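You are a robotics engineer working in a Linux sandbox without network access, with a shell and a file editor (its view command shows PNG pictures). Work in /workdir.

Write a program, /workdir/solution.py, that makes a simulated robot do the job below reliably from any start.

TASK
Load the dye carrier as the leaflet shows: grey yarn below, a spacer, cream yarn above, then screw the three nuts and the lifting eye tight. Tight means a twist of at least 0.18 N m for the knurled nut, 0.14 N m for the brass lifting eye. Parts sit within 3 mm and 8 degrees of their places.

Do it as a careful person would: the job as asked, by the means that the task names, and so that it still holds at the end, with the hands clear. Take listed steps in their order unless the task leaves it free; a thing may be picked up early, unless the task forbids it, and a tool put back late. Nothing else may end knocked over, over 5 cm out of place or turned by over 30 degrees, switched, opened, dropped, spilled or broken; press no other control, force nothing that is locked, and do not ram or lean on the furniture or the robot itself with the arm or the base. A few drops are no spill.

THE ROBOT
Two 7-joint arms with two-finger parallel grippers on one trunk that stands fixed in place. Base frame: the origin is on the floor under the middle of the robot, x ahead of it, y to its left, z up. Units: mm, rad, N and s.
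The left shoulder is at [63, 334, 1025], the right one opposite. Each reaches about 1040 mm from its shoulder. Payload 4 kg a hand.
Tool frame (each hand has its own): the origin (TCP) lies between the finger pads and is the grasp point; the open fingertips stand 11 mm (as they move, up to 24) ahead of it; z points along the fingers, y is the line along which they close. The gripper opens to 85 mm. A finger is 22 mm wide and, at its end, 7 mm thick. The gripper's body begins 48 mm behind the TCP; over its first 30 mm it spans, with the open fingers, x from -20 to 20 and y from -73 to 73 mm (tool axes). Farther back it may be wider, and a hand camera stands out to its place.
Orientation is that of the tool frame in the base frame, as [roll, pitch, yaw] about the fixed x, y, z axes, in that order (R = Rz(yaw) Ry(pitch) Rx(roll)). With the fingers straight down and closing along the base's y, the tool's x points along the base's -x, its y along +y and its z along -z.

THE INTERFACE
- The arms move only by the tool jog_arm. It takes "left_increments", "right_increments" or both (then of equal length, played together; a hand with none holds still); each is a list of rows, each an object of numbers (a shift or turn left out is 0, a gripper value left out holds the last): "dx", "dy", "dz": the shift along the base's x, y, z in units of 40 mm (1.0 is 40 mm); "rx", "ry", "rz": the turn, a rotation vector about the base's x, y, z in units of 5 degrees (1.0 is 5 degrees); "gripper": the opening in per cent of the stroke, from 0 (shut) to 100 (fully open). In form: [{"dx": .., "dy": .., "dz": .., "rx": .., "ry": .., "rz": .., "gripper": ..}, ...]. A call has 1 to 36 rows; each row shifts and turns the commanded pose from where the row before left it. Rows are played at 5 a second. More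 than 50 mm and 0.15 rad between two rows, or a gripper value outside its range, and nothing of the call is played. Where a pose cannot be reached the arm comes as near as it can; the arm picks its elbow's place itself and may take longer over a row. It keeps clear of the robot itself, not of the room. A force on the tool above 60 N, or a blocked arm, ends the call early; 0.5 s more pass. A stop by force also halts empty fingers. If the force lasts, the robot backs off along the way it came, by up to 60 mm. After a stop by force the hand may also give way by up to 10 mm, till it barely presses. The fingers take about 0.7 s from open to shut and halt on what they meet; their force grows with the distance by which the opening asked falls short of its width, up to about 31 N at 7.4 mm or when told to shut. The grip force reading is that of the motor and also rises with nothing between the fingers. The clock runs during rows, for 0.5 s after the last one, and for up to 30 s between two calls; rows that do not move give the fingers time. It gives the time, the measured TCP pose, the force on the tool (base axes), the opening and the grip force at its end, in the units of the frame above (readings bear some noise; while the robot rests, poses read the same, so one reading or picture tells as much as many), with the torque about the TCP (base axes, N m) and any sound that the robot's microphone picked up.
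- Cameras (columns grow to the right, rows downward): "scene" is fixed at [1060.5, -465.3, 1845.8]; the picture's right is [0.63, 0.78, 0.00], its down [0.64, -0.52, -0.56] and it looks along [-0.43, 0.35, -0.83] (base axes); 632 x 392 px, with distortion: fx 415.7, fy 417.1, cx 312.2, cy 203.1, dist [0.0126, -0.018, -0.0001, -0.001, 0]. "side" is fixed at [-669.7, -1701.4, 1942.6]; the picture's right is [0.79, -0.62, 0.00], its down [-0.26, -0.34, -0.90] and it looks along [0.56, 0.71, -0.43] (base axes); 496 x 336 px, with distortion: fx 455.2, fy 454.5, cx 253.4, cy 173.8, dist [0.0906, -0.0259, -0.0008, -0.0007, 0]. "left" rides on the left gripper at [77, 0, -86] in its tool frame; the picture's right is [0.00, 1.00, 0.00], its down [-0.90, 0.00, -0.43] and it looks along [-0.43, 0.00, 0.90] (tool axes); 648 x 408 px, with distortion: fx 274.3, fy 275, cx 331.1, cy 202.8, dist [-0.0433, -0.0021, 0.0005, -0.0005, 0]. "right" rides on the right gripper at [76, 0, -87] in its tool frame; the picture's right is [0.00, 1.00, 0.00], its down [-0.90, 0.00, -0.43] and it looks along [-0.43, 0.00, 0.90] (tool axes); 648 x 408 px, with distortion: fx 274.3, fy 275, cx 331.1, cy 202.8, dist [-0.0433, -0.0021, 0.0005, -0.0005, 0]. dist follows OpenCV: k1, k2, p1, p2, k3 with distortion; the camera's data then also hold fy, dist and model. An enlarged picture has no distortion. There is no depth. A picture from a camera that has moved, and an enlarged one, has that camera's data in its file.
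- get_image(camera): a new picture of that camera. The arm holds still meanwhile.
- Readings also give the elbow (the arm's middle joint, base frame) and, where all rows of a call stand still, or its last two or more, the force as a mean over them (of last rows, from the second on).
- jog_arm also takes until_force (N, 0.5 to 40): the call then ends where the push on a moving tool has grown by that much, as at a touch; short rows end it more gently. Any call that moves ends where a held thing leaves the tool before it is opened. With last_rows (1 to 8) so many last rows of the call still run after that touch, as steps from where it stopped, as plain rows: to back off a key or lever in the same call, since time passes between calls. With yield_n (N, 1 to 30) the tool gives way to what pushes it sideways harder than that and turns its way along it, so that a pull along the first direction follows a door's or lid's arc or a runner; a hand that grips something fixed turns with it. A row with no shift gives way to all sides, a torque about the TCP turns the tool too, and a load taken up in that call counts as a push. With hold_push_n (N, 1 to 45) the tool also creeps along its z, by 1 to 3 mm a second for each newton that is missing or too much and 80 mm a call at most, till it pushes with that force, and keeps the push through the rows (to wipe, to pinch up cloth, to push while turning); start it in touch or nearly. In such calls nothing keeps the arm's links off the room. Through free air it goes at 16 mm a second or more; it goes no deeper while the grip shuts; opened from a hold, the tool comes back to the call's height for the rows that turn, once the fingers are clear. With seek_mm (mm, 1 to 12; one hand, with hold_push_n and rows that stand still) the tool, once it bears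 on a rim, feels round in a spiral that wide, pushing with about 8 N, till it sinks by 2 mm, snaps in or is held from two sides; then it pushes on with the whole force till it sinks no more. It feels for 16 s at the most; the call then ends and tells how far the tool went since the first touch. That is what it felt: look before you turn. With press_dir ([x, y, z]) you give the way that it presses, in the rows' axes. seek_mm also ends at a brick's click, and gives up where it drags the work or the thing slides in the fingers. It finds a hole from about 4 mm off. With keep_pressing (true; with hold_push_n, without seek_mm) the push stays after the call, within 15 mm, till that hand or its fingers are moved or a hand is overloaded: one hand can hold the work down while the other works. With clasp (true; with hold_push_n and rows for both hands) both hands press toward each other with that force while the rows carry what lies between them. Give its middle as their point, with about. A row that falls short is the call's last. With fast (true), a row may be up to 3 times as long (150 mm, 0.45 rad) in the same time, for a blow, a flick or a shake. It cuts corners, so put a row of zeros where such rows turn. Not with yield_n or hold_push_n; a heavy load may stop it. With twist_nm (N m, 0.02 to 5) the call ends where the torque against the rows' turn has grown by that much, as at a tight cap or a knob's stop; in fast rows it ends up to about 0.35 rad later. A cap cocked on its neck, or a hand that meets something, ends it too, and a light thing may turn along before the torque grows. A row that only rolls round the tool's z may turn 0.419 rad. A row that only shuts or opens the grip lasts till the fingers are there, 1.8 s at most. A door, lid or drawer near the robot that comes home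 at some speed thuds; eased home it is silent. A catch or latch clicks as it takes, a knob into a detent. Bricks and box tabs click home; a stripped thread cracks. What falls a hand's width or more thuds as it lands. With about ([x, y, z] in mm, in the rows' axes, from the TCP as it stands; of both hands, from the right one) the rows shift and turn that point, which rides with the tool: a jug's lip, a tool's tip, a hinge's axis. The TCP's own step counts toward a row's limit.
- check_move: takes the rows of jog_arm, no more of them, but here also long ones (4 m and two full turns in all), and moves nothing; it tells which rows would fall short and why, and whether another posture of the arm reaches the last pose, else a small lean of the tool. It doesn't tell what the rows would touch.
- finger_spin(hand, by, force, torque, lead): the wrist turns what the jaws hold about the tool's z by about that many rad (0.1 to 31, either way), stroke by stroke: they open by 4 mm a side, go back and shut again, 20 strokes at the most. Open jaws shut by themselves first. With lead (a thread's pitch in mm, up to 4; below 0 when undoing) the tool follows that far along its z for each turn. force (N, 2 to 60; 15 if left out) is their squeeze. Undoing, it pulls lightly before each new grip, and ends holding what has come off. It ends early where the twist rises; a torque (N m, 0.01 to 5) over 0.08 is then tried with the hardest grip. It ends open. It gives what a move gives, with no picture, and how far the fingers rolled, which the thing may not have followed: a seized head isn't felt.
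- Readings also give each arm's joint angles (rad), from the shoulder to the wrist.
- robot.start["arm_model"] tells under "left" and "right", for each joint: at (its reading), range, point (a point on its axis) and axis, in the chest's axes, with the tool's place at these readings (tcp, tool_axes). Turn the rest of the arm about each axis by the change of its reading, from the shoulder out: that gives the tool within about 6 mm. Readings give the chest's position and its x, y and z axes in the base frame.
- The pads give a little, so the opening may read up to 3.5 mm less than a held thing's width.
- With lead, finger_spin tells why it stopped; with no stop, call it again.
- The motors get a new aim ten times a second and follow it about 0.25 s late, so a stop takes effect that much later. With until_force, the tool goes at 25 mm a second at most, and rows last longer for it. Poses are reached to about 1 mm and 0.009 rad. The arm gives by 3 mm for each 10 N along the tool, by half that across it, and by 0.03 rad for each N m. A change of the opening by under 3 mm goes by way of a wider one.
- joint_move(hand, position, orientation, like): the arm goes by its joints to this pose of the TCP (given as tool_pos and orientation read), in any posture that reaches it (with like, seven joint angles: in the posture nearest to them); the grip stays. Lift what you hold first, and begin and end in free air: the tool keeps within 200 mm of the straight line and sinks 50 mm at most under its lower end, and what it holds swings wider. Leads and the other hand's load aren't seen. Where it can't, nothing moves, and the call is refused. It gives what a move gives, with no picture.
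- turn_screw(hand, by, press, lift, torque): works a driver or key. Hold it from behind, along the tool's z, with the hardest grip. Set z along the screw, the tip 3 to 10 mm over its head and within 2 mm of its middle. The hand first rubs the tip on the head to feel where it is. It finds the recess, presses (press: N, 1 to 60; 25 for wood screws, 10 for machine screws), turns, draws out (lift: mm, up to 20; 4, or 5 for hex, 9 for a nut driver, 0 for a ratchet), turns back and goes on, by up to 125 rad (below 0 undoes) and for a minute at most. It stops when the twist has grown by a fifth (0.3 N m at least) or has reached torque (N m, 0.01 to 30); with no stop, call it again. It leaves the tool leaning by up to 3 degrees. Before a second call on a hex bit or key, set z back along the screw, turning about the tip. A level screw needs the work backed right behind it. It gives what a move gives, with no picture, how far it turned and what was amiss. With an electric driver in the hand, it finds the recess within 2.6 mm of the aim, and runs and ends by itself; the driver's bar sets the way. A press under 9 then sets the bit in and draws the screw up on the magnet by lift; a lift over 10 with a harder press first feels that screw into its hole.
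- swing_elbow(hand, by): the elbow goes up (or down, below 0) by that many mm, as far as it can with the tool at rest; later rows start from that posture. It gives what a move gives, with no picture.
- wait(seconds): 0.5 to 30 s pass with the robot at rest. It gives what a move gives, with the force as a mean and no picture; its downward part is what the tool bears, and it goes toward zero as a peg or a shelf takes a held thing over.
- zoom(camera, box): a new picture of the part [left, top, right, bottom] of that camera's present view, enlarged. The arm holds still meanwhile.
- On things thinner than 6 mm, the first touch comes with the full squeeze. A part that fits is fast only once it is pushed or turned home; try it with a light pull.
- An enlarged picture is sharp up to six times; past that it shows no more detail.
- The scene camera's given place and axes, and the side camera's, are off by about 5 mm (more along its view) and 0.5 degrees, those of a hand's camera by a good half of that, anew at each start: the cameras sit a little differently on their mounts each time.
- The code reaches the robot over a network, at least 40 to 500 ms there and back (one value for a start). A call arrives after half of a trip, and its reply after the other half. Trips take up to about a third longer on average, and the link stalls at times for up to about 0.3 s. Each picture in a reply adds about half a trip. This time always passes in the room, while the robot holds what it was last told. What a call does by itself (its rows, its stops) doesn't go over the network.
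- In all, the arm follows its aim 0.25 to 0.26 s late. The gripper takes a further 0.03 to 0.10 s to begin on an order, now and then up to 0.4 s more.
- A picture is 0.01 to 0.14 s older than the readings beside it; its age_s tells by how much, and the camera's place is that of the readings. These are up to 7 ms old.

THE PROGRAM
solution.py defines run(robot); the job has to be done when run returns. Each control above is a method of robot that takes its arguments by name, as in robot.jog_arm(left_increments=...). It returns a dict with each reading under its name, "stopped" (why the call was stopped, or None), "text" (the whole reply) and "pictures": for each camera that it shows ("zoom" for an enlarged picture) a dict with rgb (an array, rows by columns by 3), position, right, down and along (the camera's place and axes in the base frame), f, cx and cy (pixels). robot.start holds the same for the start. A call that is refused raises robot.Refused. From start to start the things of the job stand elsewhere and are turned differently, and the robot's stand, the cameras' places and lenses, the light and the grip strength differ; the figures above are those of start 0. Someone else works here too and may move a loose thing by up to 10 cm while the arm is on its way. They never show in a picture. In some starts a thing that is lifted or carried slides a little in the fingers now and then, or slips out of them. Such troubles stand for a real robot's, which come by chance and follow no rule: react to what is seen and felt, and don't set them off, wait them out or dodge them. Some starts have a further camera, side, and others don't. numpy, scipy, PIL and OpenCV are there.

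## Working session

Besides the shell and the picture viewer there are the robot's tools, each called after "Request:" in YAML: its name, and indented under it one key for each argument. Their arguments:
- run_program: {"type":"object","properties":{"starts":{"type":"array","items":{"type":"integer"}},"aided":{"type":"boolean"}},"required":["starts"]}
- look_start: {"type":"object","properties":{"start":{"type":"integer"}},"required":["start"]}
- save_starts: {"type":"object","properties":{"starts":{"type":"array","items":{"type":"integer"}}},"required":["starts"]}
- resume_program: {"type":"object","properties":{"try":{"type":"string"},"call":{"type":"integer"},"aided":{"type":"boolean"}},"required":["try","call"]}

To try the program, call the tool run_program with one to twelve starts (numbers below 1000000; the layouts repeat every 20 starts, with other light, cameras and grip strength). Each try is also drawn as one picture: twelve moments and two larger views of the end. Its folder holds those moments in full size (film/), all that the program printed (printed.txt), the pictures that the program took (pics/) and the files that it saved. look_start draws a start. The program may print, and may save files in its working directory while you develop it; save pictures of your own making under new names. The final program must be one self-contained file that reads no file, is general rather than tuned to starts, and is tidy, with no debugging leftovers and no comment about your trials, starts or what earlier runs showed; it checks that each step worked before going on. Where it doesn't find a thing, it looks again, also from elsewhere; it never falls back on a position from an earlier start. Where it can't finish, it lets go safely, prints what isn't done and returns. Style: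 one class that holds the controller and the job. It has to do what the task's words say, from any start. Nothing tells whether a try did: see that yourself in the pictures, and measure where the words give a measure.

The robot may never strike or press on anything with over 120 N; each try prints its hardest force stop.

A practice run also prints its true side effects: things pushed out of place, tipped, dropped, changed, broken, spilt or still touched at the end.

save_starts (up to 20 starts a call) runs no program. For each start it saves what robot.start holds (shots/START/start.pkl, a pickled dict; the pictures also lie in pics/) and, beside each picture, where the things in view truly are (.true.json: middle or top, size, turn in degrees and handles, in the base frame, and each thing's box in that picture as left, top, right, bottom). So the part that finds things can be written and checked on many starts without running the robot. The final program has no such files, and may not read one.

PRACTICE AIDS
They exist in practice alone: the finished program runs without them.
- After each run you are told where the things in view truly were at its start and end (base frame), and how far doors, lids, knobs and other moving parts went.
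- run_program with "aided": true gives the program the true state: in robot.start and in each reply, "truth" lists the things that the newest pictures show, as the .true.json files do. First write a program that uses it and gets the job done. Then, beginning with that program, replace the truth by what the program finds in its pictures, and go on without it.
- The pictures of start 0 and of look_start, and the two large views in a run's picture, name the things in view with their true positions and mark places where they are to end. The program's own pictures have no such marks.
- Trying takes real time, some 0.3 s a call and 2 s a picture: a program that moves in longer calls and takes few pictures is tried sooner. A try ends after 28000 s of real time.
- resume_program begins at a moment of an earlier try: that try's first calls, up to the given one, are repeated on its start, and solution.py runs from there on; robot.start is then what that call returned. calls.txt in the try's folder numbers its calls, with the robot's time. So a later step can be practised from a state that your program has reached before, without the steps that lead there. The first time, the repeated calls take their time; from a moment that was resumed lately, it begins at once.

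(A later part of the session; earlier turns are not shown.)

```bash
cd /workdir; cat src/e_job.py
```

```text
    # ---------------------------------------------------------------- moving parts

    def take(self, plan):
        """Plans a move and checks its part from close by until the two agree, then picks the part up.

        Returns the move, or None if there is none.
        """
        for _ in range(5):
            move = plan()
            self.note('move', move and (move.part.kind, move.hand, getattr(move, 'rod', None), move.pose.round()))
            if not move:
                return None
            hand, part = move.hand, move.part
            most_askew, upright = max(30, abs(askew(part, move.pose[3])) + 10), upright_at(part, move.pose)
            self.take_turn(hand)
            self.grip(hand, width_of(part) + 22)
            self.travel(hand, raised(move.pose, HOVER))
            self.sight(hand, part)
            pose = self.grip_pose(part, *move.pose[3:5])
            square = abs(askew(part, pose[3])) < most_askew and abs(upright_at(part, pose) - upright) < 10
            if square and np.allclose(pose, move.pose, atol=6):
                self.pick(hand, part, pose)
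                return move
        raise RuntimeError('the place of a part stays unsure')

    def pick(self, hand, part, pose):
        """Goes down on a part, grips it and lifts it."""
        width = width_of(part)
        self.grip(hand, width + 16)
        self.move(hand, raised(pose, HOVER - 15))
        self.move(hand, pose, until_force=5)
        if self.pose[hand][2] < pose[2] + 4 and abs(self.grip(hand, 0) - width) < 4.5:
            self.take_over(hand, part)
            self.parts = [other for other in self.parts if other is not part]
        else:
            self.grip(hand, width + 16)
        self.note('picked', self.opening(hand), self.pose[hand][2] - pose[2])
        self.move(hand, raised(pose, HOVER))
        if not (self.held[hand] and self.holds(hand)):
            raise RuntimeError(f'the {KINDS[part.kind].name} did not come up with the hand')

    def take_over(self, hand, part):
        """Notes how a part that has just been gripped sits in the fingers."""
        place, frame = self.measured(hand)
        part.tilt = upright_at(part, self.pose[hand])
        part.offset = (middle_of(part) - place) @ frame * [1, 0, 1] - vertical(part.tilt) * KINDS[part.kind].height / 2
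        self.held[hand] = part

    def empty(self, hand):
        """Stands whatever the hand holds on a free spot of the table."""
        if hand not in self.pose:
            self.reset_posture(hand)
        part = self.held[hand]
        if part and self.holds(hand):
            plan = self.down_plan(hand)
            self.note('down', part.tilt, plan and plan.pose.round())
            if not plan:
                raise RuntimeError(f'there is no room to put the {KINDS[part.kind].name} down')
            self.travel(hand, raised(plan.pose, HOVER))
            if self.holds(hand):
                self.move(hand, raised(plan.pose, -1), until_force=4)
                self.grip(hand, width_of(part) + 22)
                self.play(hand, [None] * 4)
                self.move(hand, raised(plan.pose, HOVER))
        self.held[hand] = None

    def shove(self, part):
        """Pushes a part that cannot be gripped to a better place. Returns whether there was a way to do that."""
        plan = self.shove_plan(part)
        self.note('shove', part.kind, middle_of(part), plan)
        if not plan:
            return False
        self.take_turn(plan.hand)
        self.grip(plan.hand, 0)
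        self.travel(plan.hand, raised(plan.start, HOVER))
        if not self.move(plan.hand, plan.start, until_force=4):
            self.move(plan.hand, plan.end, until_force=4)
            self.move(plan.hand, plan.start)
        self.move(plan.hand, raised(plan.start, HOVER))
        return True

    def foot_height(self, hand):
        return self.in_hand(hand).foot[2] - self.table

    def line_up(self, hand, index):
        """Brings the held part over a rod's tip and returns the plan for putting it on."""
        part = self.held[hand]
        for _ in range(4):
            tip, offset, tilt = self.tip(index), part.offset, part.tilt
            plan = self.place_plan(hand, part.kind, index, offset, tilt)
            if not plan:
                break
            self.travel(hand, self.pose_for(tip + UP * 14, offset, plan.yaw, tilt))
            if not self.holds(hand):
                if apart(self.in_hand(hand).foot, tip) < 12:
                    return plan
                raise RuntimeError(f'the {KINDS[part.kind].name} slipped out of the fingers')
            if part.kind not in TWIST:
                self.check_hold(hand)
            if not self.check_carrier(hand, [self.in_hand(hand)]):
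                break
            if np.linalg.norm(self.tip(index) - tip) + np.linalg.norm(part.offset - offset) < 4 and abs(part.tilt - tilt) < 3:
                return plan
        raise RuntimeError(f'the {KINDS[part.kind].name} could not be lined up with its rod')

    def lower(self, hand, index, plan):
        """Slides the held part down its rod, feeling round where it catches."""
        part, rod, tip = self.held[hand], self.rod(index), self.tip(index)[2] - self.table
        stages = [(plan.release - 4, 6, 4)] if part.kind in TWIST else [(tip - 12, 4, 4), (plan.release, 4, 12)]
        spacing, count = (0.85, 20) if part.kind in TWIST else (1.5, 10)
        pattern = [spacing * np.sqrt(k) * heading(137.5 * k) for k in range(1, count + 1)]
        shift = np.zeros(3)

        def at(height):
            return self.pose_for(rod + shift + UP * height, part.offset, plan.yaw, part.tilt)

        if self.holds(hand) and self.foot_height(hand) > tip + 5:
            self.move(hand, at(self.foot_height(hand)))
        for goal, tolerance, force in stages:
            while self.holds(hand) and self.foot_height(hand) > goal + tolerance:
                self.move(hand, at(goal), until_force=force)
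                height, push = self.foot_height(hand), self.reading(hand, 'ft_force') * [1, 1, 0]
                self.note('lower', part.kind, round(height, 1), goal, shift.round(1), (self.in_hand(hand).foot - rod)[:2], self.reading(hand, 'ft_force'), self.opening(hand))
                guided = height < tip - 25
                if height <= goal + tolerance or not self.holds(hand) or (guided and not pattern):
                    break
                if not pattern:
                    self.move(hand, raised(self.pose[hand], tip + 14 - height))
                    raise RuntimeError(f'the {KINDS[part.kind].name} does not go on its rod')
                step = pattern.pop(0)
                if guided:
                    shift = (self.in_hand(hand).foot - rod) * [1, 1, 0] + 0.1 * push
                else:
                    shift = shift + 0.25 * push if np.linalg.norm(push) > 2.5 else step
                    self.move(hand, raised(self.pose[hand], 6), at(height + 6))

    def withdraw(self, hand, index):
        """Opens the fingers and goes straight up until they are over the rod's tip and the part on it."""
        size = KINDS[self.held[hand].kind]
        self.grip(hand, size.width + 10)
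        self.held[hand] = None
        top = max(self.tip(index)[2], self.table + size.rest + size.height)
        self.move(hand, raised(self.pose[hand], max(0, top + 30 - self.pose[hand][2])))

    def put_on(self, hand, index):
        """Puts the held part on a rod. Where it is then seen to hang too high, the hand takes hold of it again."""
        part, plan = self.held[hand], self.line_up(hand, index)
        highest = KINDS[part.kind].rest + (4.5 if part.kind in TWIST else 8)
        for _ in range(3):
            self.lower(hand, index, plan)
            self.withdraw(hand, index)
            clear = self.pose[hand]
            self.loaded[index].append(part.kind)
            part = self.inspect(hand, index, highest)
            if part.height < highest:
                return
            pose = self.grip_pose(part, plan.yaw, clear[4])
            self.travel(hand, raised(pose, max(25, clear[2] - pose[2])))
            self.move(hand, pose, until_force=5)
            self.grip(hand, 0)
            self.take_over(hand, part)
            self.loaded[index].pop()
        self.withdraw(hand, index)
        raise RuntimeError(f'the {KINDS[part.kind].name} does not go down on its rod')

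    # ---------------------------------------------------------------- screwing

    def turn(self, plan, height, yaw, step, before=(), after=(), **options):
        """Turns the hand about the rod to the yaw, ending with the part's foot at the height.

        Returns whether the twist stopped it.
        """
        hand, offset = plan.hand, self.stroke_offset(plan.kind, plan.tilt)
        start = self.pose[hand]
        count = int(abs(yaw - start[3]) / step) + 1
        feet = np.linspace(start[:3] + axes(start) @ offset, plan.axis + UP * height, count + 1)[1:]
        poses = [self.pose_for(point, offset, angle, plan.tilt)
                 for point, angle in zip(feet, np.linspace(start[3], yaw, count + 1)[1:])]
        why = self.play(hand, [*before, *poses, *after], **options)
        if self.holds(hand):
            place, frame = self.measured(hand)
            across = unit(frame[:, 1] * [1, 1, 0])
            plan.axis += 0.5 * across * ((place + frame @ offset - plan.axis) @ across)
            self.pose[hand][3] += wrap(bearing(-frame[:, 1]) - 90 - self.pose[hand][3]) if why else 0
        self.note('turn', round(self.pose[hand][3], 1), plan.axis[:2].round(1), self.reading(hand, 'ft_force'), self.reading(hand, 'torque'), self.opening(hand), self.reading(hand, 'grip_force'), (why or '')[20:70])
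        return 'torque' in (why or '')

    def twist(self, plan):
        """The torque that the hand now puts on the screw."""
        lever = (self.measured(plan.hand)[0] - plan.axis) / 1000
        return self.reading(plan.hand, 'torque')[2] + np.cross(lever, self.reading(plan.hand, 'ft_force'))[2]

    def tighten(self, plan, height, wanted):
        """Turns on by small steps with the hardest grip. Returns whether the part then bears the wanted twist."""
        hand = plan.hand
        self.grip(hand, 0)
        end, twists = max(plan.low, self.pose[hand][3] - 50), [0, 0, 0, self.twist(plan)]
        while self.pose[hand][3] > end:
            self.turn(plan, height, self.pose[hand][3] - np.clip(20 * (wanted - twists[-1]), 1.5, 5), 2)
            twists.append(self.twist(plan))
            self.note('twist', np.round(twists[3:], 2), round(wanted, 3))
            if np.mean(twists[-4:]) > wanted or twists[-1] > 2 * wanted:
                return True
        return False

    def run_down(self, plan, height, yaw):
        """Turns the part in strokes, from this height and yaw on. Returns whether it came tight."""
        hand, size, eye = plan.hand, KINDS[plan.kind], plan.kind == 'eye'
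        low, squeeze = (plan.high - 90, 0) if eye else (plan.low, size.width - 6.0)
        tries = 0
        for _ in range(int(((height - size.seat) / PITCH + 3) * 360 / (plan.high - low))):
            self.turn(plan, height, yaw, 22, before=[44], after=[None, squeeze], fast=True)
            if tries > 4 or (not self.holds(hand) and self.opening(hand) < squeeze + 1.5):
                break
            if not eye:
                squeeze += np.clip((self.reading(hand, 'grip_force') - 19) / 8, -2, 2)
            lower = height - PITCH * (yaw - low) / 360
            fast = plan.tilt == 0 and lower > size.seat + 0.7
            stopped = self.turn(plan, lower - 0.3, low, 22 if fast else 8, twist_nm=0.15, fast=bool(fast))
            height = max(size.seat, height - PITCH * (yaw - self.pose[hand][3]) / 360)
            if stopped and self.tighten(plan, height - 0.3, TWIST[plan.kind] * (TWIST_MARGIN - 0.07 * tries)):
                return True
            tries += stopped
            yaw = plan.high - eye * ((plan.high - self.pose[hand][3] + 1) % 90 - 1)
        return False

    def screw(self, index):
        """Screws the top part of a rod tight and looks that it is down on its seat."""
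        kind = self.loaded[index][-1]
        size, plan = KINDS[kind], self.stroke_plan(kind, index)
        self.note('screw', plan)
        if not plan:
            raise RuntimeError(f'there is no room to turn the {size.name}')
        hand, offset = plan.hand, self.stroke_offset(kind, plan.tilt)
        self.take_turn(hand)
        self.grip(hand, 44)
        self.travel(hand, self.pose_for(self.rod(index) + UP * (size.rest + 25), offset, plan.high, plan.tilt))
        part = self.inspect(hand, index, np.inf)
        height = size.rest if part.height > size.seat + 3 else max(size.seat, part.height)
        yaw = plan.high - (kind == 'eye') * ((plan.high - yaw_of(part)) % 90)
        plan.axis = self.rod(index)
        self.travel(hand, self.pose_for(plan.axis + UP * (size.rest + 25), offset, yaw, plan.tilt))
        self.move(hand, self.pose_for(plan.axis + UP * height, offset, yaw, plan.tilt), until_force=5)
        tight = self.run_down(plan, height, yaw)
        self.note('screwed', tight)
        self.grip(hand, 44)
        self.move(hand, raised(self.pose[hand], 30))
        if not tight or self.inspect(hand, index, size.seat + 4.5).height > size.seat + 4.5:
            raise RuntimeError(f'the {size.name} did not come tight on its seat')
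        self.tight.add(index)

    # ---------------------------------------------------------------- the job

    def undone(self):
        """What is still to do, in words."""
        steps = []
        for index, stack in enumerate(STACKS):
            rod = 'the post' if index == POST else f'spindle {index + 1}'
            steps += [f'put the {KINDS[kind].name} on {rod}' for kind in stack if kind not in self.loaded[index]]
            steps += [f'screw the {KINDS[stack[-1]].name} on {rod} tight'] * (index not in self.tight)
        return steps

    def advance(self):
        """Does the next step of the job."""
        for index, stack in enumerate(STACKS):
            if self.loaded[index] == stack and index not in self.tight:
                return self.screw(index)
        kind = next(filter(self.open_rods, KINDS))
        move = self.take(lambda: self.load_plan(kind, self.open_rods(kind)))
        if move:
            return self.put_on(move.hand, move.rod)
        parts = [part for part in self.parts if part.kind == kind]
        if self.take(lambda: self.shift_plan(parts)) or any(part.share > 0.28 and self.shove(part) for part in parts):
            raise RuntimeError(f'the {KINDS[kind].name} has to be stood up or moved first')
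        self.doubts += [(kind, middle_of(part), 0.1) for part in parts if part.share < 0.42]
        raise RuntimeError(f'no {KINDS[kind].name} was found within reach')

    def run(self):
        patience = PATIENCE
        while self.undone() and patience:
            try:
                for hand in HANDS:
                    self.empty(hand)
                self.look_round()
                while self.undone():
                    self.advance()
                    patience = PATIENCE
            except (RuntimeError, self.robot.Refused) as error:
                print(f'Setback: {error}.')
                self.note('SETBACK', error)
                patience -= 1
        for hand in HANDS:
            try:
                self.empty(hand)
                self.go_to_rest(hand)
            except (RuntimeError, self.robot.Refused) as error:
                print(f'The {hand} hand could not be cleared: {error}.')
        print('Not done: ' + '; '.join(self.undone()) + '.' if self.undone() else 'The carrier is loaded and screwed tight.')


def run(robot):
    CarrierLoader(robot).run()
```

```bash
cd /workdir; ls; ls -d */021* 2>/dev/null; find . -maxdepth 3 -name '*021*74*'; cat src/z_dev.py src/z_place.py
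```

```text
base.py
build.sh
data.py
ds.py
geo.py
leaf.py
mk.py
mont.py
mounts.pkl
off.py
off2.py
pics
plantest.py
rlog.py
runs
shots
solution.py
src
src_aided
src_bak5
start0
summ.py
t_cal.py
t_car.py
t_easel.py
t_err.py
t_hold.py
t_hold2.py
t_ly.py
t_ly2.py
t_ly3.py
t_parts.py
t_reach.py
t_seat.py
t_sight.py
t_surv.py
t_tw.py
t_up.py
t_yarn.py
runs/021_start56
runs/021_start57
runs/021_start58
runs/021_start59
runs/021_start62
runs/021_start68
runs/021_start70
runs/021_start74
./runs/021_start74


# ---- development only
import json as _json, sys as _sys, time as _time
np.set_printoptions(suppress=True, linewidth=250, precision=2)
CAP = 2000
class _Cap(BaseException): pass
def _note(self, *a):
    with open('log.txt', 'a') as f:
        print(self.state['time_s'], *[round(float(x), 2) if isinstance(x, (float, np.floating)) else x for x in a], file=f)
CarrierLoader.note = _note
class _Spy:
    def __init__(s, robot): s.r = robot; s.job = None
    def __getattr__(s, name):
        f = getattr(s.r, name)
        if name in ('start', 'Refused'): return f
        def call(**k):
            j = s.job
            if j.state['time_s'] > CAP: raise _Cap
            r = f(**k)
            if name in ('zoom', 'get_image'):
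                h = k['camera']; p, R = j.measured(h); part = j.held[h]
                with open('pics.jsonl', 'a') as o:
                    print(_json.dumps(dict(hand=h, tag=_sys._getframe(2).f_code.co_name, p=p.tolist(), R=R.tolist(), pose=j.pose[h].tolist(), opening=j.opening(h),
                        truth=[t for t in r.get('truth', []) if 'size' in t], loaded=j.loaded, t=j.state['time_s'], carrier=None if j.carrier is None else j.carrier.tolist(), table=float(j.table),
                        mount=j.mount[h].tolist(), wood=j.wood[h].tolist() if h in j.wood else None, held=part and [part.kind, part.offset.tolist(), float(part.tilt)])), file=o)
            elif r.get('stopped') and 'torque grew' not in r['stopped'] and 'until_force' not in k or 'out of reach' in r['text']:
                j.note('STOP', name, (r.get('stopped') or r['text'][r['text'].index('out of reach'):])[:200])
            return r
        return call
def run(robot):
    spy = _Spy(robot); spy.job = job = CarrierLoader(spy)
    try: job.run()
    except _Cap: print('CAP', job.undone())
    print('time', job.state['time_s'], 'cpu', round(_time.process_time()))

CAP = 1200
def run(robot):
    spy = _Spy(robot); spy.job = job = CarrierLoader(spy)
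    rng = np.random.default_rng(int(abs(robot.start['left_tool_pos'][0] * 10 + robot.start['right_tool_pos'][1] * 1000)))
    when = set(rng.choice(np.arange(2, 13), 2, replace=False).tolist()); n = [0]; armed = [False]
    pick, travel = job.pick, job.travel
    def pick2(hand, part, pose):
        pick(hand, part, pose); armed[0] = n[0] in when; n[0] += 1
    def travel2(hand, goal):
        if armed[0] and job.held[hand]:
            armed[0] = False; part = job.held[hand]; size = KINDS[part.kind]; spheres = job.obstacles()
            for _ in range(40):
                spot = job.rod(POST) + heading(rng.uniform(0, 360)) * (PLATE_RADIUS + size.radius + rng.uniform(3, 10))
                if any(apart(spot, p.foot) < 60 for p in job.parts): continue
                test = thing(part.kind, spot, rng.uniform(0, 180))
                if _ < 12 and job.shift_plan([test]): continue
                best = None
                for z in range(5, 110, 15):
                    for yaw in job.yaws(hand, spot, 20)[0]:
                        pose = job.pose_for(spot + UP * z, part.offset, yaw, part.tilt)
                        ps = np.array([pose, raised(pose, 60), raised(pose, 110)])
                        if job.slack(hand, ps).min() > 0 and job.clearance(hand, ps, size.width + 12, spheres).min() > 4: best = pose; break
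                    if best is not None: break
                if best is None: continue
                travel(hand, raised(best, 110)); job.move(hand, best, until_force=4)
                print('INJECT', round(job.state['time_s']), part.kind, job.in_hand(hand).foot.round(), _); job.note('INJECT', part.kind)
                job.play(hand, [size.width + 12, None, None, None]); job.move(hand, raised(best, 110)); job.play(hand, [0, None])
                return
        travel(hand, goal)
    job.pick, job.travel = pick2, travel2
    job.screw = job.tight.add
    try: job.run()
    except _Cap: print('CAP', job.undone())
    print('time', job.state['time_s'], 'cpu', round(_time.process_time()))
```

```bash
cd /workdir; cat src/c_plan.py
```

```text
    # ---------------------------------------------------------------- room to move

    def rod(self, index):
        """The foot of a spindle, or of the post, at the level of the table."""
        centre = np.r_[self.carrier[:2], self.table]
        return centre if index == POST else centre + SPINDLE_CIRCLE * heading(self.carrier[2] + 120.0 * index)

    def tip(self, index):
        return self.rod(index) + UP * (POST_TIP if index == POST else SPINDLE_TIP)

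    @staticmethod
    def drum(foot, radius, height):
        """Small spheres (x, y, z, radius) that outline an upright cylinder."""
        ring = heading(np.linspace(0, 360, int(radius * 0.6) + 2)[1:])
        rims = [foot + ring * (radius - 1) + UP * z for z in np.arange(height - 1, 0, -24)]
        points = np.vstack(rims + [foot + ring[::2] * radius / 2 + UP * (height - 1)])
        return np.c_[points, np.full(len(points), 1.5)]

    def obstacles(self, without=None):
        """All that stands on the table, as spheres; without is a part or a rod's top part to leave out."""
        groups = [self.easel]
        for part in self.parts:
            size = KINDS[part.kind]
            if part is not without and lying(part):
                groups.append(self.drum(self.surface(middle_of(part)), np.hypot(size.radius, size.height / 2), 2 * size.radius))
            elif part is not without:
                groups.append(self.drum(part.foot, size.radius, size.height))
        if self.carrier is not None:
            groups.append(self.drum(self.rod(POST), PLATE_RADIUS, PLATE_TOP))
            for index, stack in enumerate(self.loaded):
                tip = self.tip(index)
                groups.append(np.array([[*(tip - UP * z), 4 if z < 14 else 6] for z in range(3, 125, 8)]))
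                for kind in stack[:-1] if without == index else stack:
                    size = KINDS[kind]
                    groups.append(self.drum(self.rod(index) + UP * size.seat, size.radius, size.height))
        return np.vstack(groups)

    def clearance(self, hand, poses, opening, spheres):
        """For each pose, about how far the hand, wrist and forearm stay from the spheres and the table."""
        poses = np.atleast_2d(poses)
        frames = axes(poses)
        wrists = poses[:, :3] - WRIST_TO_TCP * frames[:, :, 2]
        low, high = np.minimum(poses[:, :3], wrists).min(0) - 130, np.maximum(poses[:, :3], wrists).max(0) + 130
        tall = spheres[spheres[:, 2] > wrists[:, 2].min() - 110]
        spheres = spheres[((spheres[:, :3] > low) & (spheres[:, :3] < high)).all(1)]
        x, y, z = np.moveaxis((spheres[None, :, :3] - poses[:, None, :3]) @ frames, 2, 0)
        y, half, behind = np.abs(y), opening / 2, fingertip(opening) - z

        def solid(*faces):
            return np.max(faces, axis=0)

        outer = np.interp(behind, [7, 9, 28, 45, 60, 90], [half + 8, half + 14, half + 15, half + 32, half + 33, 73])
        fingers = solid(np.abs(x) - np.interp(behind, [28, 38], [11, 20]), 0.8 * (y - outer), -behind,
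                        np.minimum(half - y, z + 48), -z - 110)
        body = solid(np.hypot(x, y) - np.interp(z, [-150, -120], [49, 43]), z + 80, -z - WRIST_TO_TCP - 50)
        fittings = solid(x - 100, -x - 53, y - 22, z + 80, -z - 140)
        module = solid(x - 82, -x, y - 50, z + 130, -z - 200)
        gaps = (np.min([fingers, body, fittings, module], axis=0) - spheres[:, 3]).min(1, initial=99.0)
        inward = unit(self.shoulder[hand] - wrists)[:, None]
        offsets = tall[None, :, :3] - wrists[:, None]
        along = np.clip((offsets * inward).sum(2, keepdims=True), 0, FOREARM)
        forearm = np.linalg.norm(offsets - along * inward, axis=2) - 48 - tall[:, 3]
        corners = poses[:, 2:3] + frames[:, 2] @ np.array([[-53, 0, -80], [100, 0, -80]]).T
        return np.min([gaps, forearm.min(1, initial=99.0), corners.min(1) - self.table], axis=0)

    def slack(self, hand, poses):
        """For each pose, the reach to spare; negative where the arm or wrist cannot take it."""
        poses = np.atleast_2d(poses)
        frames = axes(poses)
        along = frames[:, :, 2]
        span = poses[:, :3] - WRIST_TO_TCP * along - self.shoulder[hand]
        length = np.linalg.norm(span, axis=1)
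        cosine = (length ** 2 + FOREARM ** 2 - UPPER_ARM ** 2) / (2 * length * FOREARM)
        rise = (np.arcsin(span[:, 2] / length) - np.arccos(np.clip(cosine, -1, 1)))[:, None]
        forearm, sideways = heading(bearing(span)) * np.cos(rise) + UP * np.sin(rise), heading(bearing(span) + 90)
        bend = np.degrees(np.arccos(np.clip((forearm * along).sum(1), -1, 1)))
        swivel = np.degrees(np.arctan2(np.abs((along * sideways).sum(1)), (along * np.cross(sideways, forearm)).sum(1)))
        twist = np.maximum(np.abs(poses[:, 3] + poses[:, 5] - bearing(span)), np.abs(bearing((forearm[:, None] @ frames)[:, 0])))
        return np.min([REACH - length, length - 290, 5 * (112 - bend), 5 * (bend - 15),
                       3 * (45 + bend - swivel), 3 * (150 - twist)], axis=0)

    def margins(self, hand, poses, spheres):
        """Clearance of the hand and of what it holds, at each pose of a route."""
        gaps = self.clearance(hand, poses, self.opening(hand), spheres)
        lowest, part = poses[:, 2] - 28, self.held[hand]
        for level in (0, KINDS[part.kind].height) if part else ():
            radius = KINDS[part.kind].radius
            ends = poses[:, :3] + axes(poses) @ (part.offset + level * vertical(part.tilt))
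            ends[:, 2] -= radius * np.abs(heading(part.tilt - poses[:, 4])[:, 1])
            offsets = spheres[None, :, :3] - ends[:, None]
            away = np.maximum(np.linalg.norm(offsets[..., :2], axis=2) - radius, -offsets[..., 2])
            gaps, lowest = np.minimum(gaps, (away - spheres[:, 3]).min(1)), np.minimum(lowest, ends[:, 2])
        return np.minimum(gaps, lowest - self.table - 45)

    def route(self, hand, goal):
        """The corner poses of a short route that stays in reach and keeps clear of things."""
        spheres, ends = self.obstacles(), np.array([self.pose[hand], goal])
        end_gaps, least_slack = self.margins(hand, ends, spheres), min(0, self.slack(hand, ends).min() - 3)

        def free(first, second):
            poses = between(first, second, 10, 5)
            away = np.linalg.norm(poses[:, None] - ends, axis=2)
            needed = np.minimum(wanted, (end_gaps - 2 + 0.05 * away).min(1))
            return self.slack(hand, poses).min() >= least_slack and all(
                (self.margins(hand, poses[k::4], spheres) >= needed[k::4]).all() for k in range(min(4, len(poses))))

        def length(poses):
            return np.linalg.norm(np.diff(poses, axis=0) * [1, 1, 1, 4, 4, 4], axis=1).sum()

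        wanted = 18
        if free(*ends):
            return [goal]
        trees, found = ([[ends[0]]], [[goal]]), []
        spread = np.array([70, 70, 60, 25, 0 if self.held[hand] else 8, 0])
        for count in range(4000):
            wanted = 18 if count < 1200 or found else 8
            grown, other = trees[count % 2], trees[1 - count % 2]
            branch = grown[int(len(grown) * self.random.uniform() ** 2)]
            corner = branch[-1] + (self.random.normal(size=6) + [0, 0, 0.8, 0, 0, 0]) * spread * self.random.uniform(0.2, 1.3)
            if corner[0] > ends[:, 0].min() - 90 and free(branch[-1], corner):
                grown.append(branch + [corner])
                partner = other[self.random.integers(len(other))]
                if free(corner, partner[-1]):
                    poses = (grown[-1] + partner[::-1])[::-1 if count % 2 else 1]
                    for k in range(len(poses) - 2, 0, -1):
                        if free(poses[k - 1], poses[k + 1]):
                            del poses[k]
                    found.append(poses)
            if len(found) >= 10 or (found and count > 500):
                return min(found, key=length)[1:]
        raise RuntimeError(f'no free route for the {hand} arm')

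    # ---------------------------------------------------------------- choice of grips

    @staticmethod
    def grip_offset(kind, tilt):
        """Where an upright part's foot lies in the tool frame when it is gripped at this tilt."""
        size, sine = KINDS[kind], np.sin(np.radians(tilt))
        shift = -12 * sine if size.grip < 10 else 0.0
        height = size.grip + (11 - abs(shift)) * abs(sine) * (size.grip < 10)
        return np.array([shift, 0, fingertip(size.width)]) - height * vertical(tilt)

    @staticmethod
    def pose_for(point, offset, yaw, tilt, roll=0.0):
        """The pose that brings a point of the tool frame to a point of the base frame."""
        pose = np.array([0, 0, 0, yaw, tilt, roll], float)
        pose[:3] = point - axes(pose) @ offset
        return pose

    def yaws(self, hand, point, step=10):
        ahead = bearing(point - self.shoulder[hand])
        return ahead + np.arange(-140, 141, step), ahead

    @staticmethod
    def strain(slack, gap, turn):
        """The cost of working near the limit of reach, near other things and with a turned wrist."""
        return 0.4 * max(0, 20 - slack) + 2.5 * max(0, 10 - gap) + 0.04 * abs(turn)

    def grip_pose(self, part, yaw, tilt):
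        """The pose in which the fingers close on a part that stands or lies."""
        if not lying(part):
            return self.pose_for(part.foot, self.grip_offset(part.kind, tilt), yaw, tilt)
        waist, (sine, _, cosine) = part.foot + part.frame[:, 2] * KINDS[part.kind].waist, np.abs(vertical(tilt))
        depth = min(10, (waist[2] - self.surface(waist)[2] - 2.5 - 11 * sine) / cosine)
        return self.pose_for(waist, np.array([0, 0, fingertip(width_of(part)) - depth]), yaw + askew(part, yaw), tilt)

    def pick_plan(self, hand, part, tilt, most_askew=25):
        """The best way to take the part at this tilt, or None. A lying part is taken so that it can be stood up."""
        spheres, (yaws, ahead) = self.obstacles(without=part), self.yaws(hand, part.foot)
        plans = []
        for yaw in yaws[[abs(askew(part, yaw)) < most_askew for yaw in yaws]]:
            pose = self.grip_pose(part, yaw, tilt)
            poses = np.array([raised(pose, z) for z in (0, 20, 40, HOVER)])
            slack = self.slack(hand, poses).min()
            if slack > 0:
                gap = self.clearance(hand, poses, width_of(part) + 16, spheres).min()
                cost = self.strain(slack, gap, yaw - ahead) + 0.3 * abs(askew(part, pose[3])) + 0.25 * abs(tilt)
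                cost += max(0, abs(upright_at(part, pose) - 20) - 35) + 0.02 * apart(part.foot, self.shoulder[hand])
                if gap > 2:
                    plans.append(Record(cost=cost, hand=hand, part=part, pose=pose))
        return cheapest(plans)

    def place_plan(self, hand, kind, index, offset, tilt):
        """The best way to put a held part on a rod, with the height of its foot on release; or None."""
        size, spheres, rod = KINDS[kind], self.obstacles(), self.rod(index)
        top = self.tip(index)[2] - self.table + 14
        heights = np.r_[size.rest, np.arange(size.rest + 4, min(size.rest + 64, top - 20), 4.0), top - 14, top]
        yaws, ahead = self.yaws(hand, rod)
        plans = []
        for yaw in yaws:
            poses = np.array([raised(self.pose_for(rod, offset, yaw, tilt), z) for z in heights])
            slack = self.slack(hand, poses[[0, -1]]).min()
            if slack > 0:
                gaps = self.clearance(hand, poses, size.width + 10, spheres)
                gaps = np.minimum.accumulate(gaps[::-1])[::-1]
                for height, gap in zip(heights[:-2], gaps):
                    if gap > 3:
                        drop = height - size.rest
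                        cost = self.strain(slack, gap + 3, yaw - ahead) + 0.3 * drop + 0.006 * drop ** 2
                        plans.append(Record(cost=cost, yaw=yaw, release=height))
        return cheapest(plans)

    def load_plan(self, kind, rods):
        """Shares the standing parts of a kind out among the rods and returns the easiest of those moves, or None."""
        parts = [part for part in self.parts if part.kind == kind and not lying(part)]
        moves = {pair: [] for pair in itertools.product(range(len(parts)), rods)}
        for hand, tilt in itertools.product(HANDS, (0, 8, 15, 22, 29, 36, -10, -20)):
            picks = [self.pick_plan(hand, part, tilt) for part in parts]
            for index in rods if any(picks) else ():
                place = self.place_plan(hand, kind, index, self.grip_offset(kind, tilt), tilt)
                for number, pick in enumerate(picks):
                    if pick and place:
                        moves[number, index].append(Record(**vars(pick) | {'cost': pick.cost + place.cost, 'rod': index}))
        count = min(len(parts), len(rods))
        shares = [[cheapest(moves[pair]) for pair in zip(numbers, indices)]
                  for numbers in itertools.permutations(range(len(parts)), count)
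                  for indices in itertools.combinations(rods, count)]
        return cheapest(min(shares, key=lambda share: sum(move.cost if move else 1000 for move in share)))

    def shift_plan(self, parts):
        """The best way to take one of these parts, only to put it down again; or None."""
        return cheapest(self.pick_plan(*choice, 50) for choice in itertools.product(HANDS, parts, range(-25, 61, 5)))

    def push_plan(self, part, shift):
        """The best way for shut fingers to push a part over the table by this shift, or None."""
        size, spheres, floor = KINDS[part.kind], self.obstacles(without=part), self.surface(middle_of(part))
        room = [apart(spheres[spheres[:, 2] > floor[2]].T, floor + share * shift).min() for share in np.linspace(0, 1, 6)]
        if min(room) < min(room[0], size.radius + 3) - 1:
            return None
        everything, plans = self.obstacles(), []
        for hand, tilt, back in itertools.product(HANDS, range(-20, 71, 15), (6, 18, 30)):
            height = min(size.radius, size.height) / 2 + 11 * abs(vertical(tilt)[0])
            point = floor + UP * height - unit(shift) * (size.radius + 8 + back)
            yaws, ahead = self.yaws(hand, point, 20)
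            for yaw in yaws:
                start = self.pose_for(point, np.array([0, 0, fingertip(0)]), yaw, tilt)
                end = start + np.r_[shift + back * unit(shift), 0, 0, 0]
                down, along = np.linspace(raised(start, HOVER), start, 4), np.linspace(start, end, 6)
                slack = self.slack(hand, np.vstack([down, along])).min()
                if slack > 0:
                    gap = min(self.clearance(hand, down, 0, everything).min(), self.clearance(hand, along, 0, spheres).min())
                    cost = self.strain(slack, gap, yaw - ahead) + 0.1 * abs(tilt) + 0.3 * apart(start, end)
                    plans.append(Record(cost=cost, hand=hand, shift=shift, start=start, end=end) if gap > 2 else None)
        return cheapest(plans)

    def shove_plan(self, part):
        """The best push that brings a part to a place where it can be gripped, or None."""
        plans = [self.push_plan(part, length * way) for length in (40, 80) for way in heading(np.arange(0, 360, 20.0))]
        for plan in sorted(filter(None, plans), key=lambda plan: plan.cost):
            part.foot += plan.shift
            gripped = self.shift_plan([part])
            part.foot -= plan.shift
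            if gripped:
                return plan
        return None

    def down_plan(self, hand):
        """The best way to stand the held part on a free spot, as upright as the arm can hold it; or None.

        A part that is too far over to be stood up at once is laid on its side.
        """
        part, spheres, plans = self.held[hand], self.obstacles(), []
        size, spots = KINDS[part.kind], []
        wanted = part.tilt - np.sign(part.tilt) * FALLEN[part.kind][0] * (abs(part.tilt - 20) > 107)
        tilts = {np.clip(wanted, -min(more, 25), 30 + more) for more in (0, 10, 20, 27, 32)}
        for spot in self.spots:
            room = np.linalg.norm(spheres[:, :2] - spot[:2], axis=1).min() - size.radius
            if room > 12:
                cost = 0.03 * apart(spot, self.shoulder[hand]) + 0.3 * max(0, 50 - room) + self.random.uniform(0, 5)
                spots.append(Record(cost=cost, place=spot))
        for spot in sorted(spots, key=lambda spot: spot.cost)[:15]:
            yaws, ahead = self.yaws(hand, spot.place, 20)
            for yaw, tilt in itertools.product(yaws, tilts):
                pose = self.pose_for(resting(part.kind, spot.place, yaw, part.tilt - tilt).foot, part.offset, yaw, tilt)
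                poses = np.array([raised(pose, z) for z in (0, 30, HOVER)])
                slack = self.slack(hand, poses).min()
                if slack > 0:
                    gap = self.clearance(hand, poses, width_of(part) + 22, spheres).min()
                    if gap > 6:
                        cost = self.strain(slack, gap, (yaw - ahead) * (1 + abs(tilt) / 15)) + abs(wanted - tilt)
                        plans.append(Record(cost=spot.cost + cost, pose=pose))
        return cheapest(plans)

    def stroke_offset(self, kind, tilt):
        """Like grip_offset, for screwing: the eye is then held by its ring."""
        if kind == 'eye':
            return np.array([0, 0, fingertip(26) - 7]) - RING_HEIGHT * vertical(tilt)
        return self.grip_offset(kind, tilt)

    def stroke_plan(self, kind, index):
        """The best hand, tilt and range of yaw for screwing a part down, or None."""
        size, spheres = KINDS[kind], self.obstacles(without=index)
        foot = self.rod(index) + UP * size.seat
        least, most = (110, 110) if kind == 'eye' else (40, 180)
        plans = []
        for hand, tilt in itertools.product(HANDS, (0, 8, 15, 22, 29, 36)):
            yaws, _ = self.yaws(hand, foot, 5)
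            poses = np.array([self.pose_for(foot, self.stroke_offset(kind, tilt), yaw, tilt) for yaw in yaws])
            free = (self.slack(hand, raised(poses, 25)) > 0) & (self.clearance(hand, poses, 44, spheres) > 4)
            for first in np.flatnonzero(free):
                length = np.argmin(np.r_[free[first:], False])
                span = min(5 * (length - 1), most)
                if span >= least:
                    high = yaws[first] + 2.5 * (length - 1) + span / 2
                    cost = 3000 / span + tilt * 0.5 + 15 * bool(tilt) - 0.01 * length + 6 * self.at_rest(hand)
                    plans.append(Record(cost=cost, kind=kind, hand=hand, tilt=tilt, high=high, low=high - span))
        return cheapest(plans)

    def viewpoint(self, hand, point, distance, tilt, roll=0.0):
        """A free pose near the one asked for, with the point in front of the fingers; or None."""
        yaw = bearing(point - self.shoulder[hand])
        changes = sorted(itertools.product(range(-60, 61, 15), range(0, 50, 5), (0, 30, 60, 120)),
                         key=lambda change: abs(change[0]) / 3 + change[1] + change[2] / 4)
        poses = np.array([self.pose_for(point, np.array([10, 0, distance + back]), yaw + turn, min(60, tilt + lean), roll)
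                          for turn, lean, back in changes])
        spheres = self.obstacles()
        for pose in poses[self.slack(hand, poses) > 5]:
            if self.margins(hand, pose[None], spheres)[0] > 20:
                return pose
        return None

    @staticmethod
    def easel_spheres(easel):
        """The leaflet's stand: a board that leans back over a flat base, with ribs behind it."""
        front, points = -EASEL.half_depth, []
        for side in np.linspace(-EASEL.half_width, EASEL.half_width, 22):
            points += [(front + EASEL.lean * share, side, EASEL.height * share) for share in np.linspace(0, 1, 17)]
            points += [(depth, side, -3) for depth in np.linspace(front, -front, 10) if abs(side) > 200 or depth > 90]
            points += [(-front - 70 * share, side, 210 * share) for share in np.linspace(0, 1, 9) if 100 < abs(side) < 145]
        return np.c_[np.array(points) @ easel.frame.T + easel.foot, np.full(len(points), 7.0)]
```

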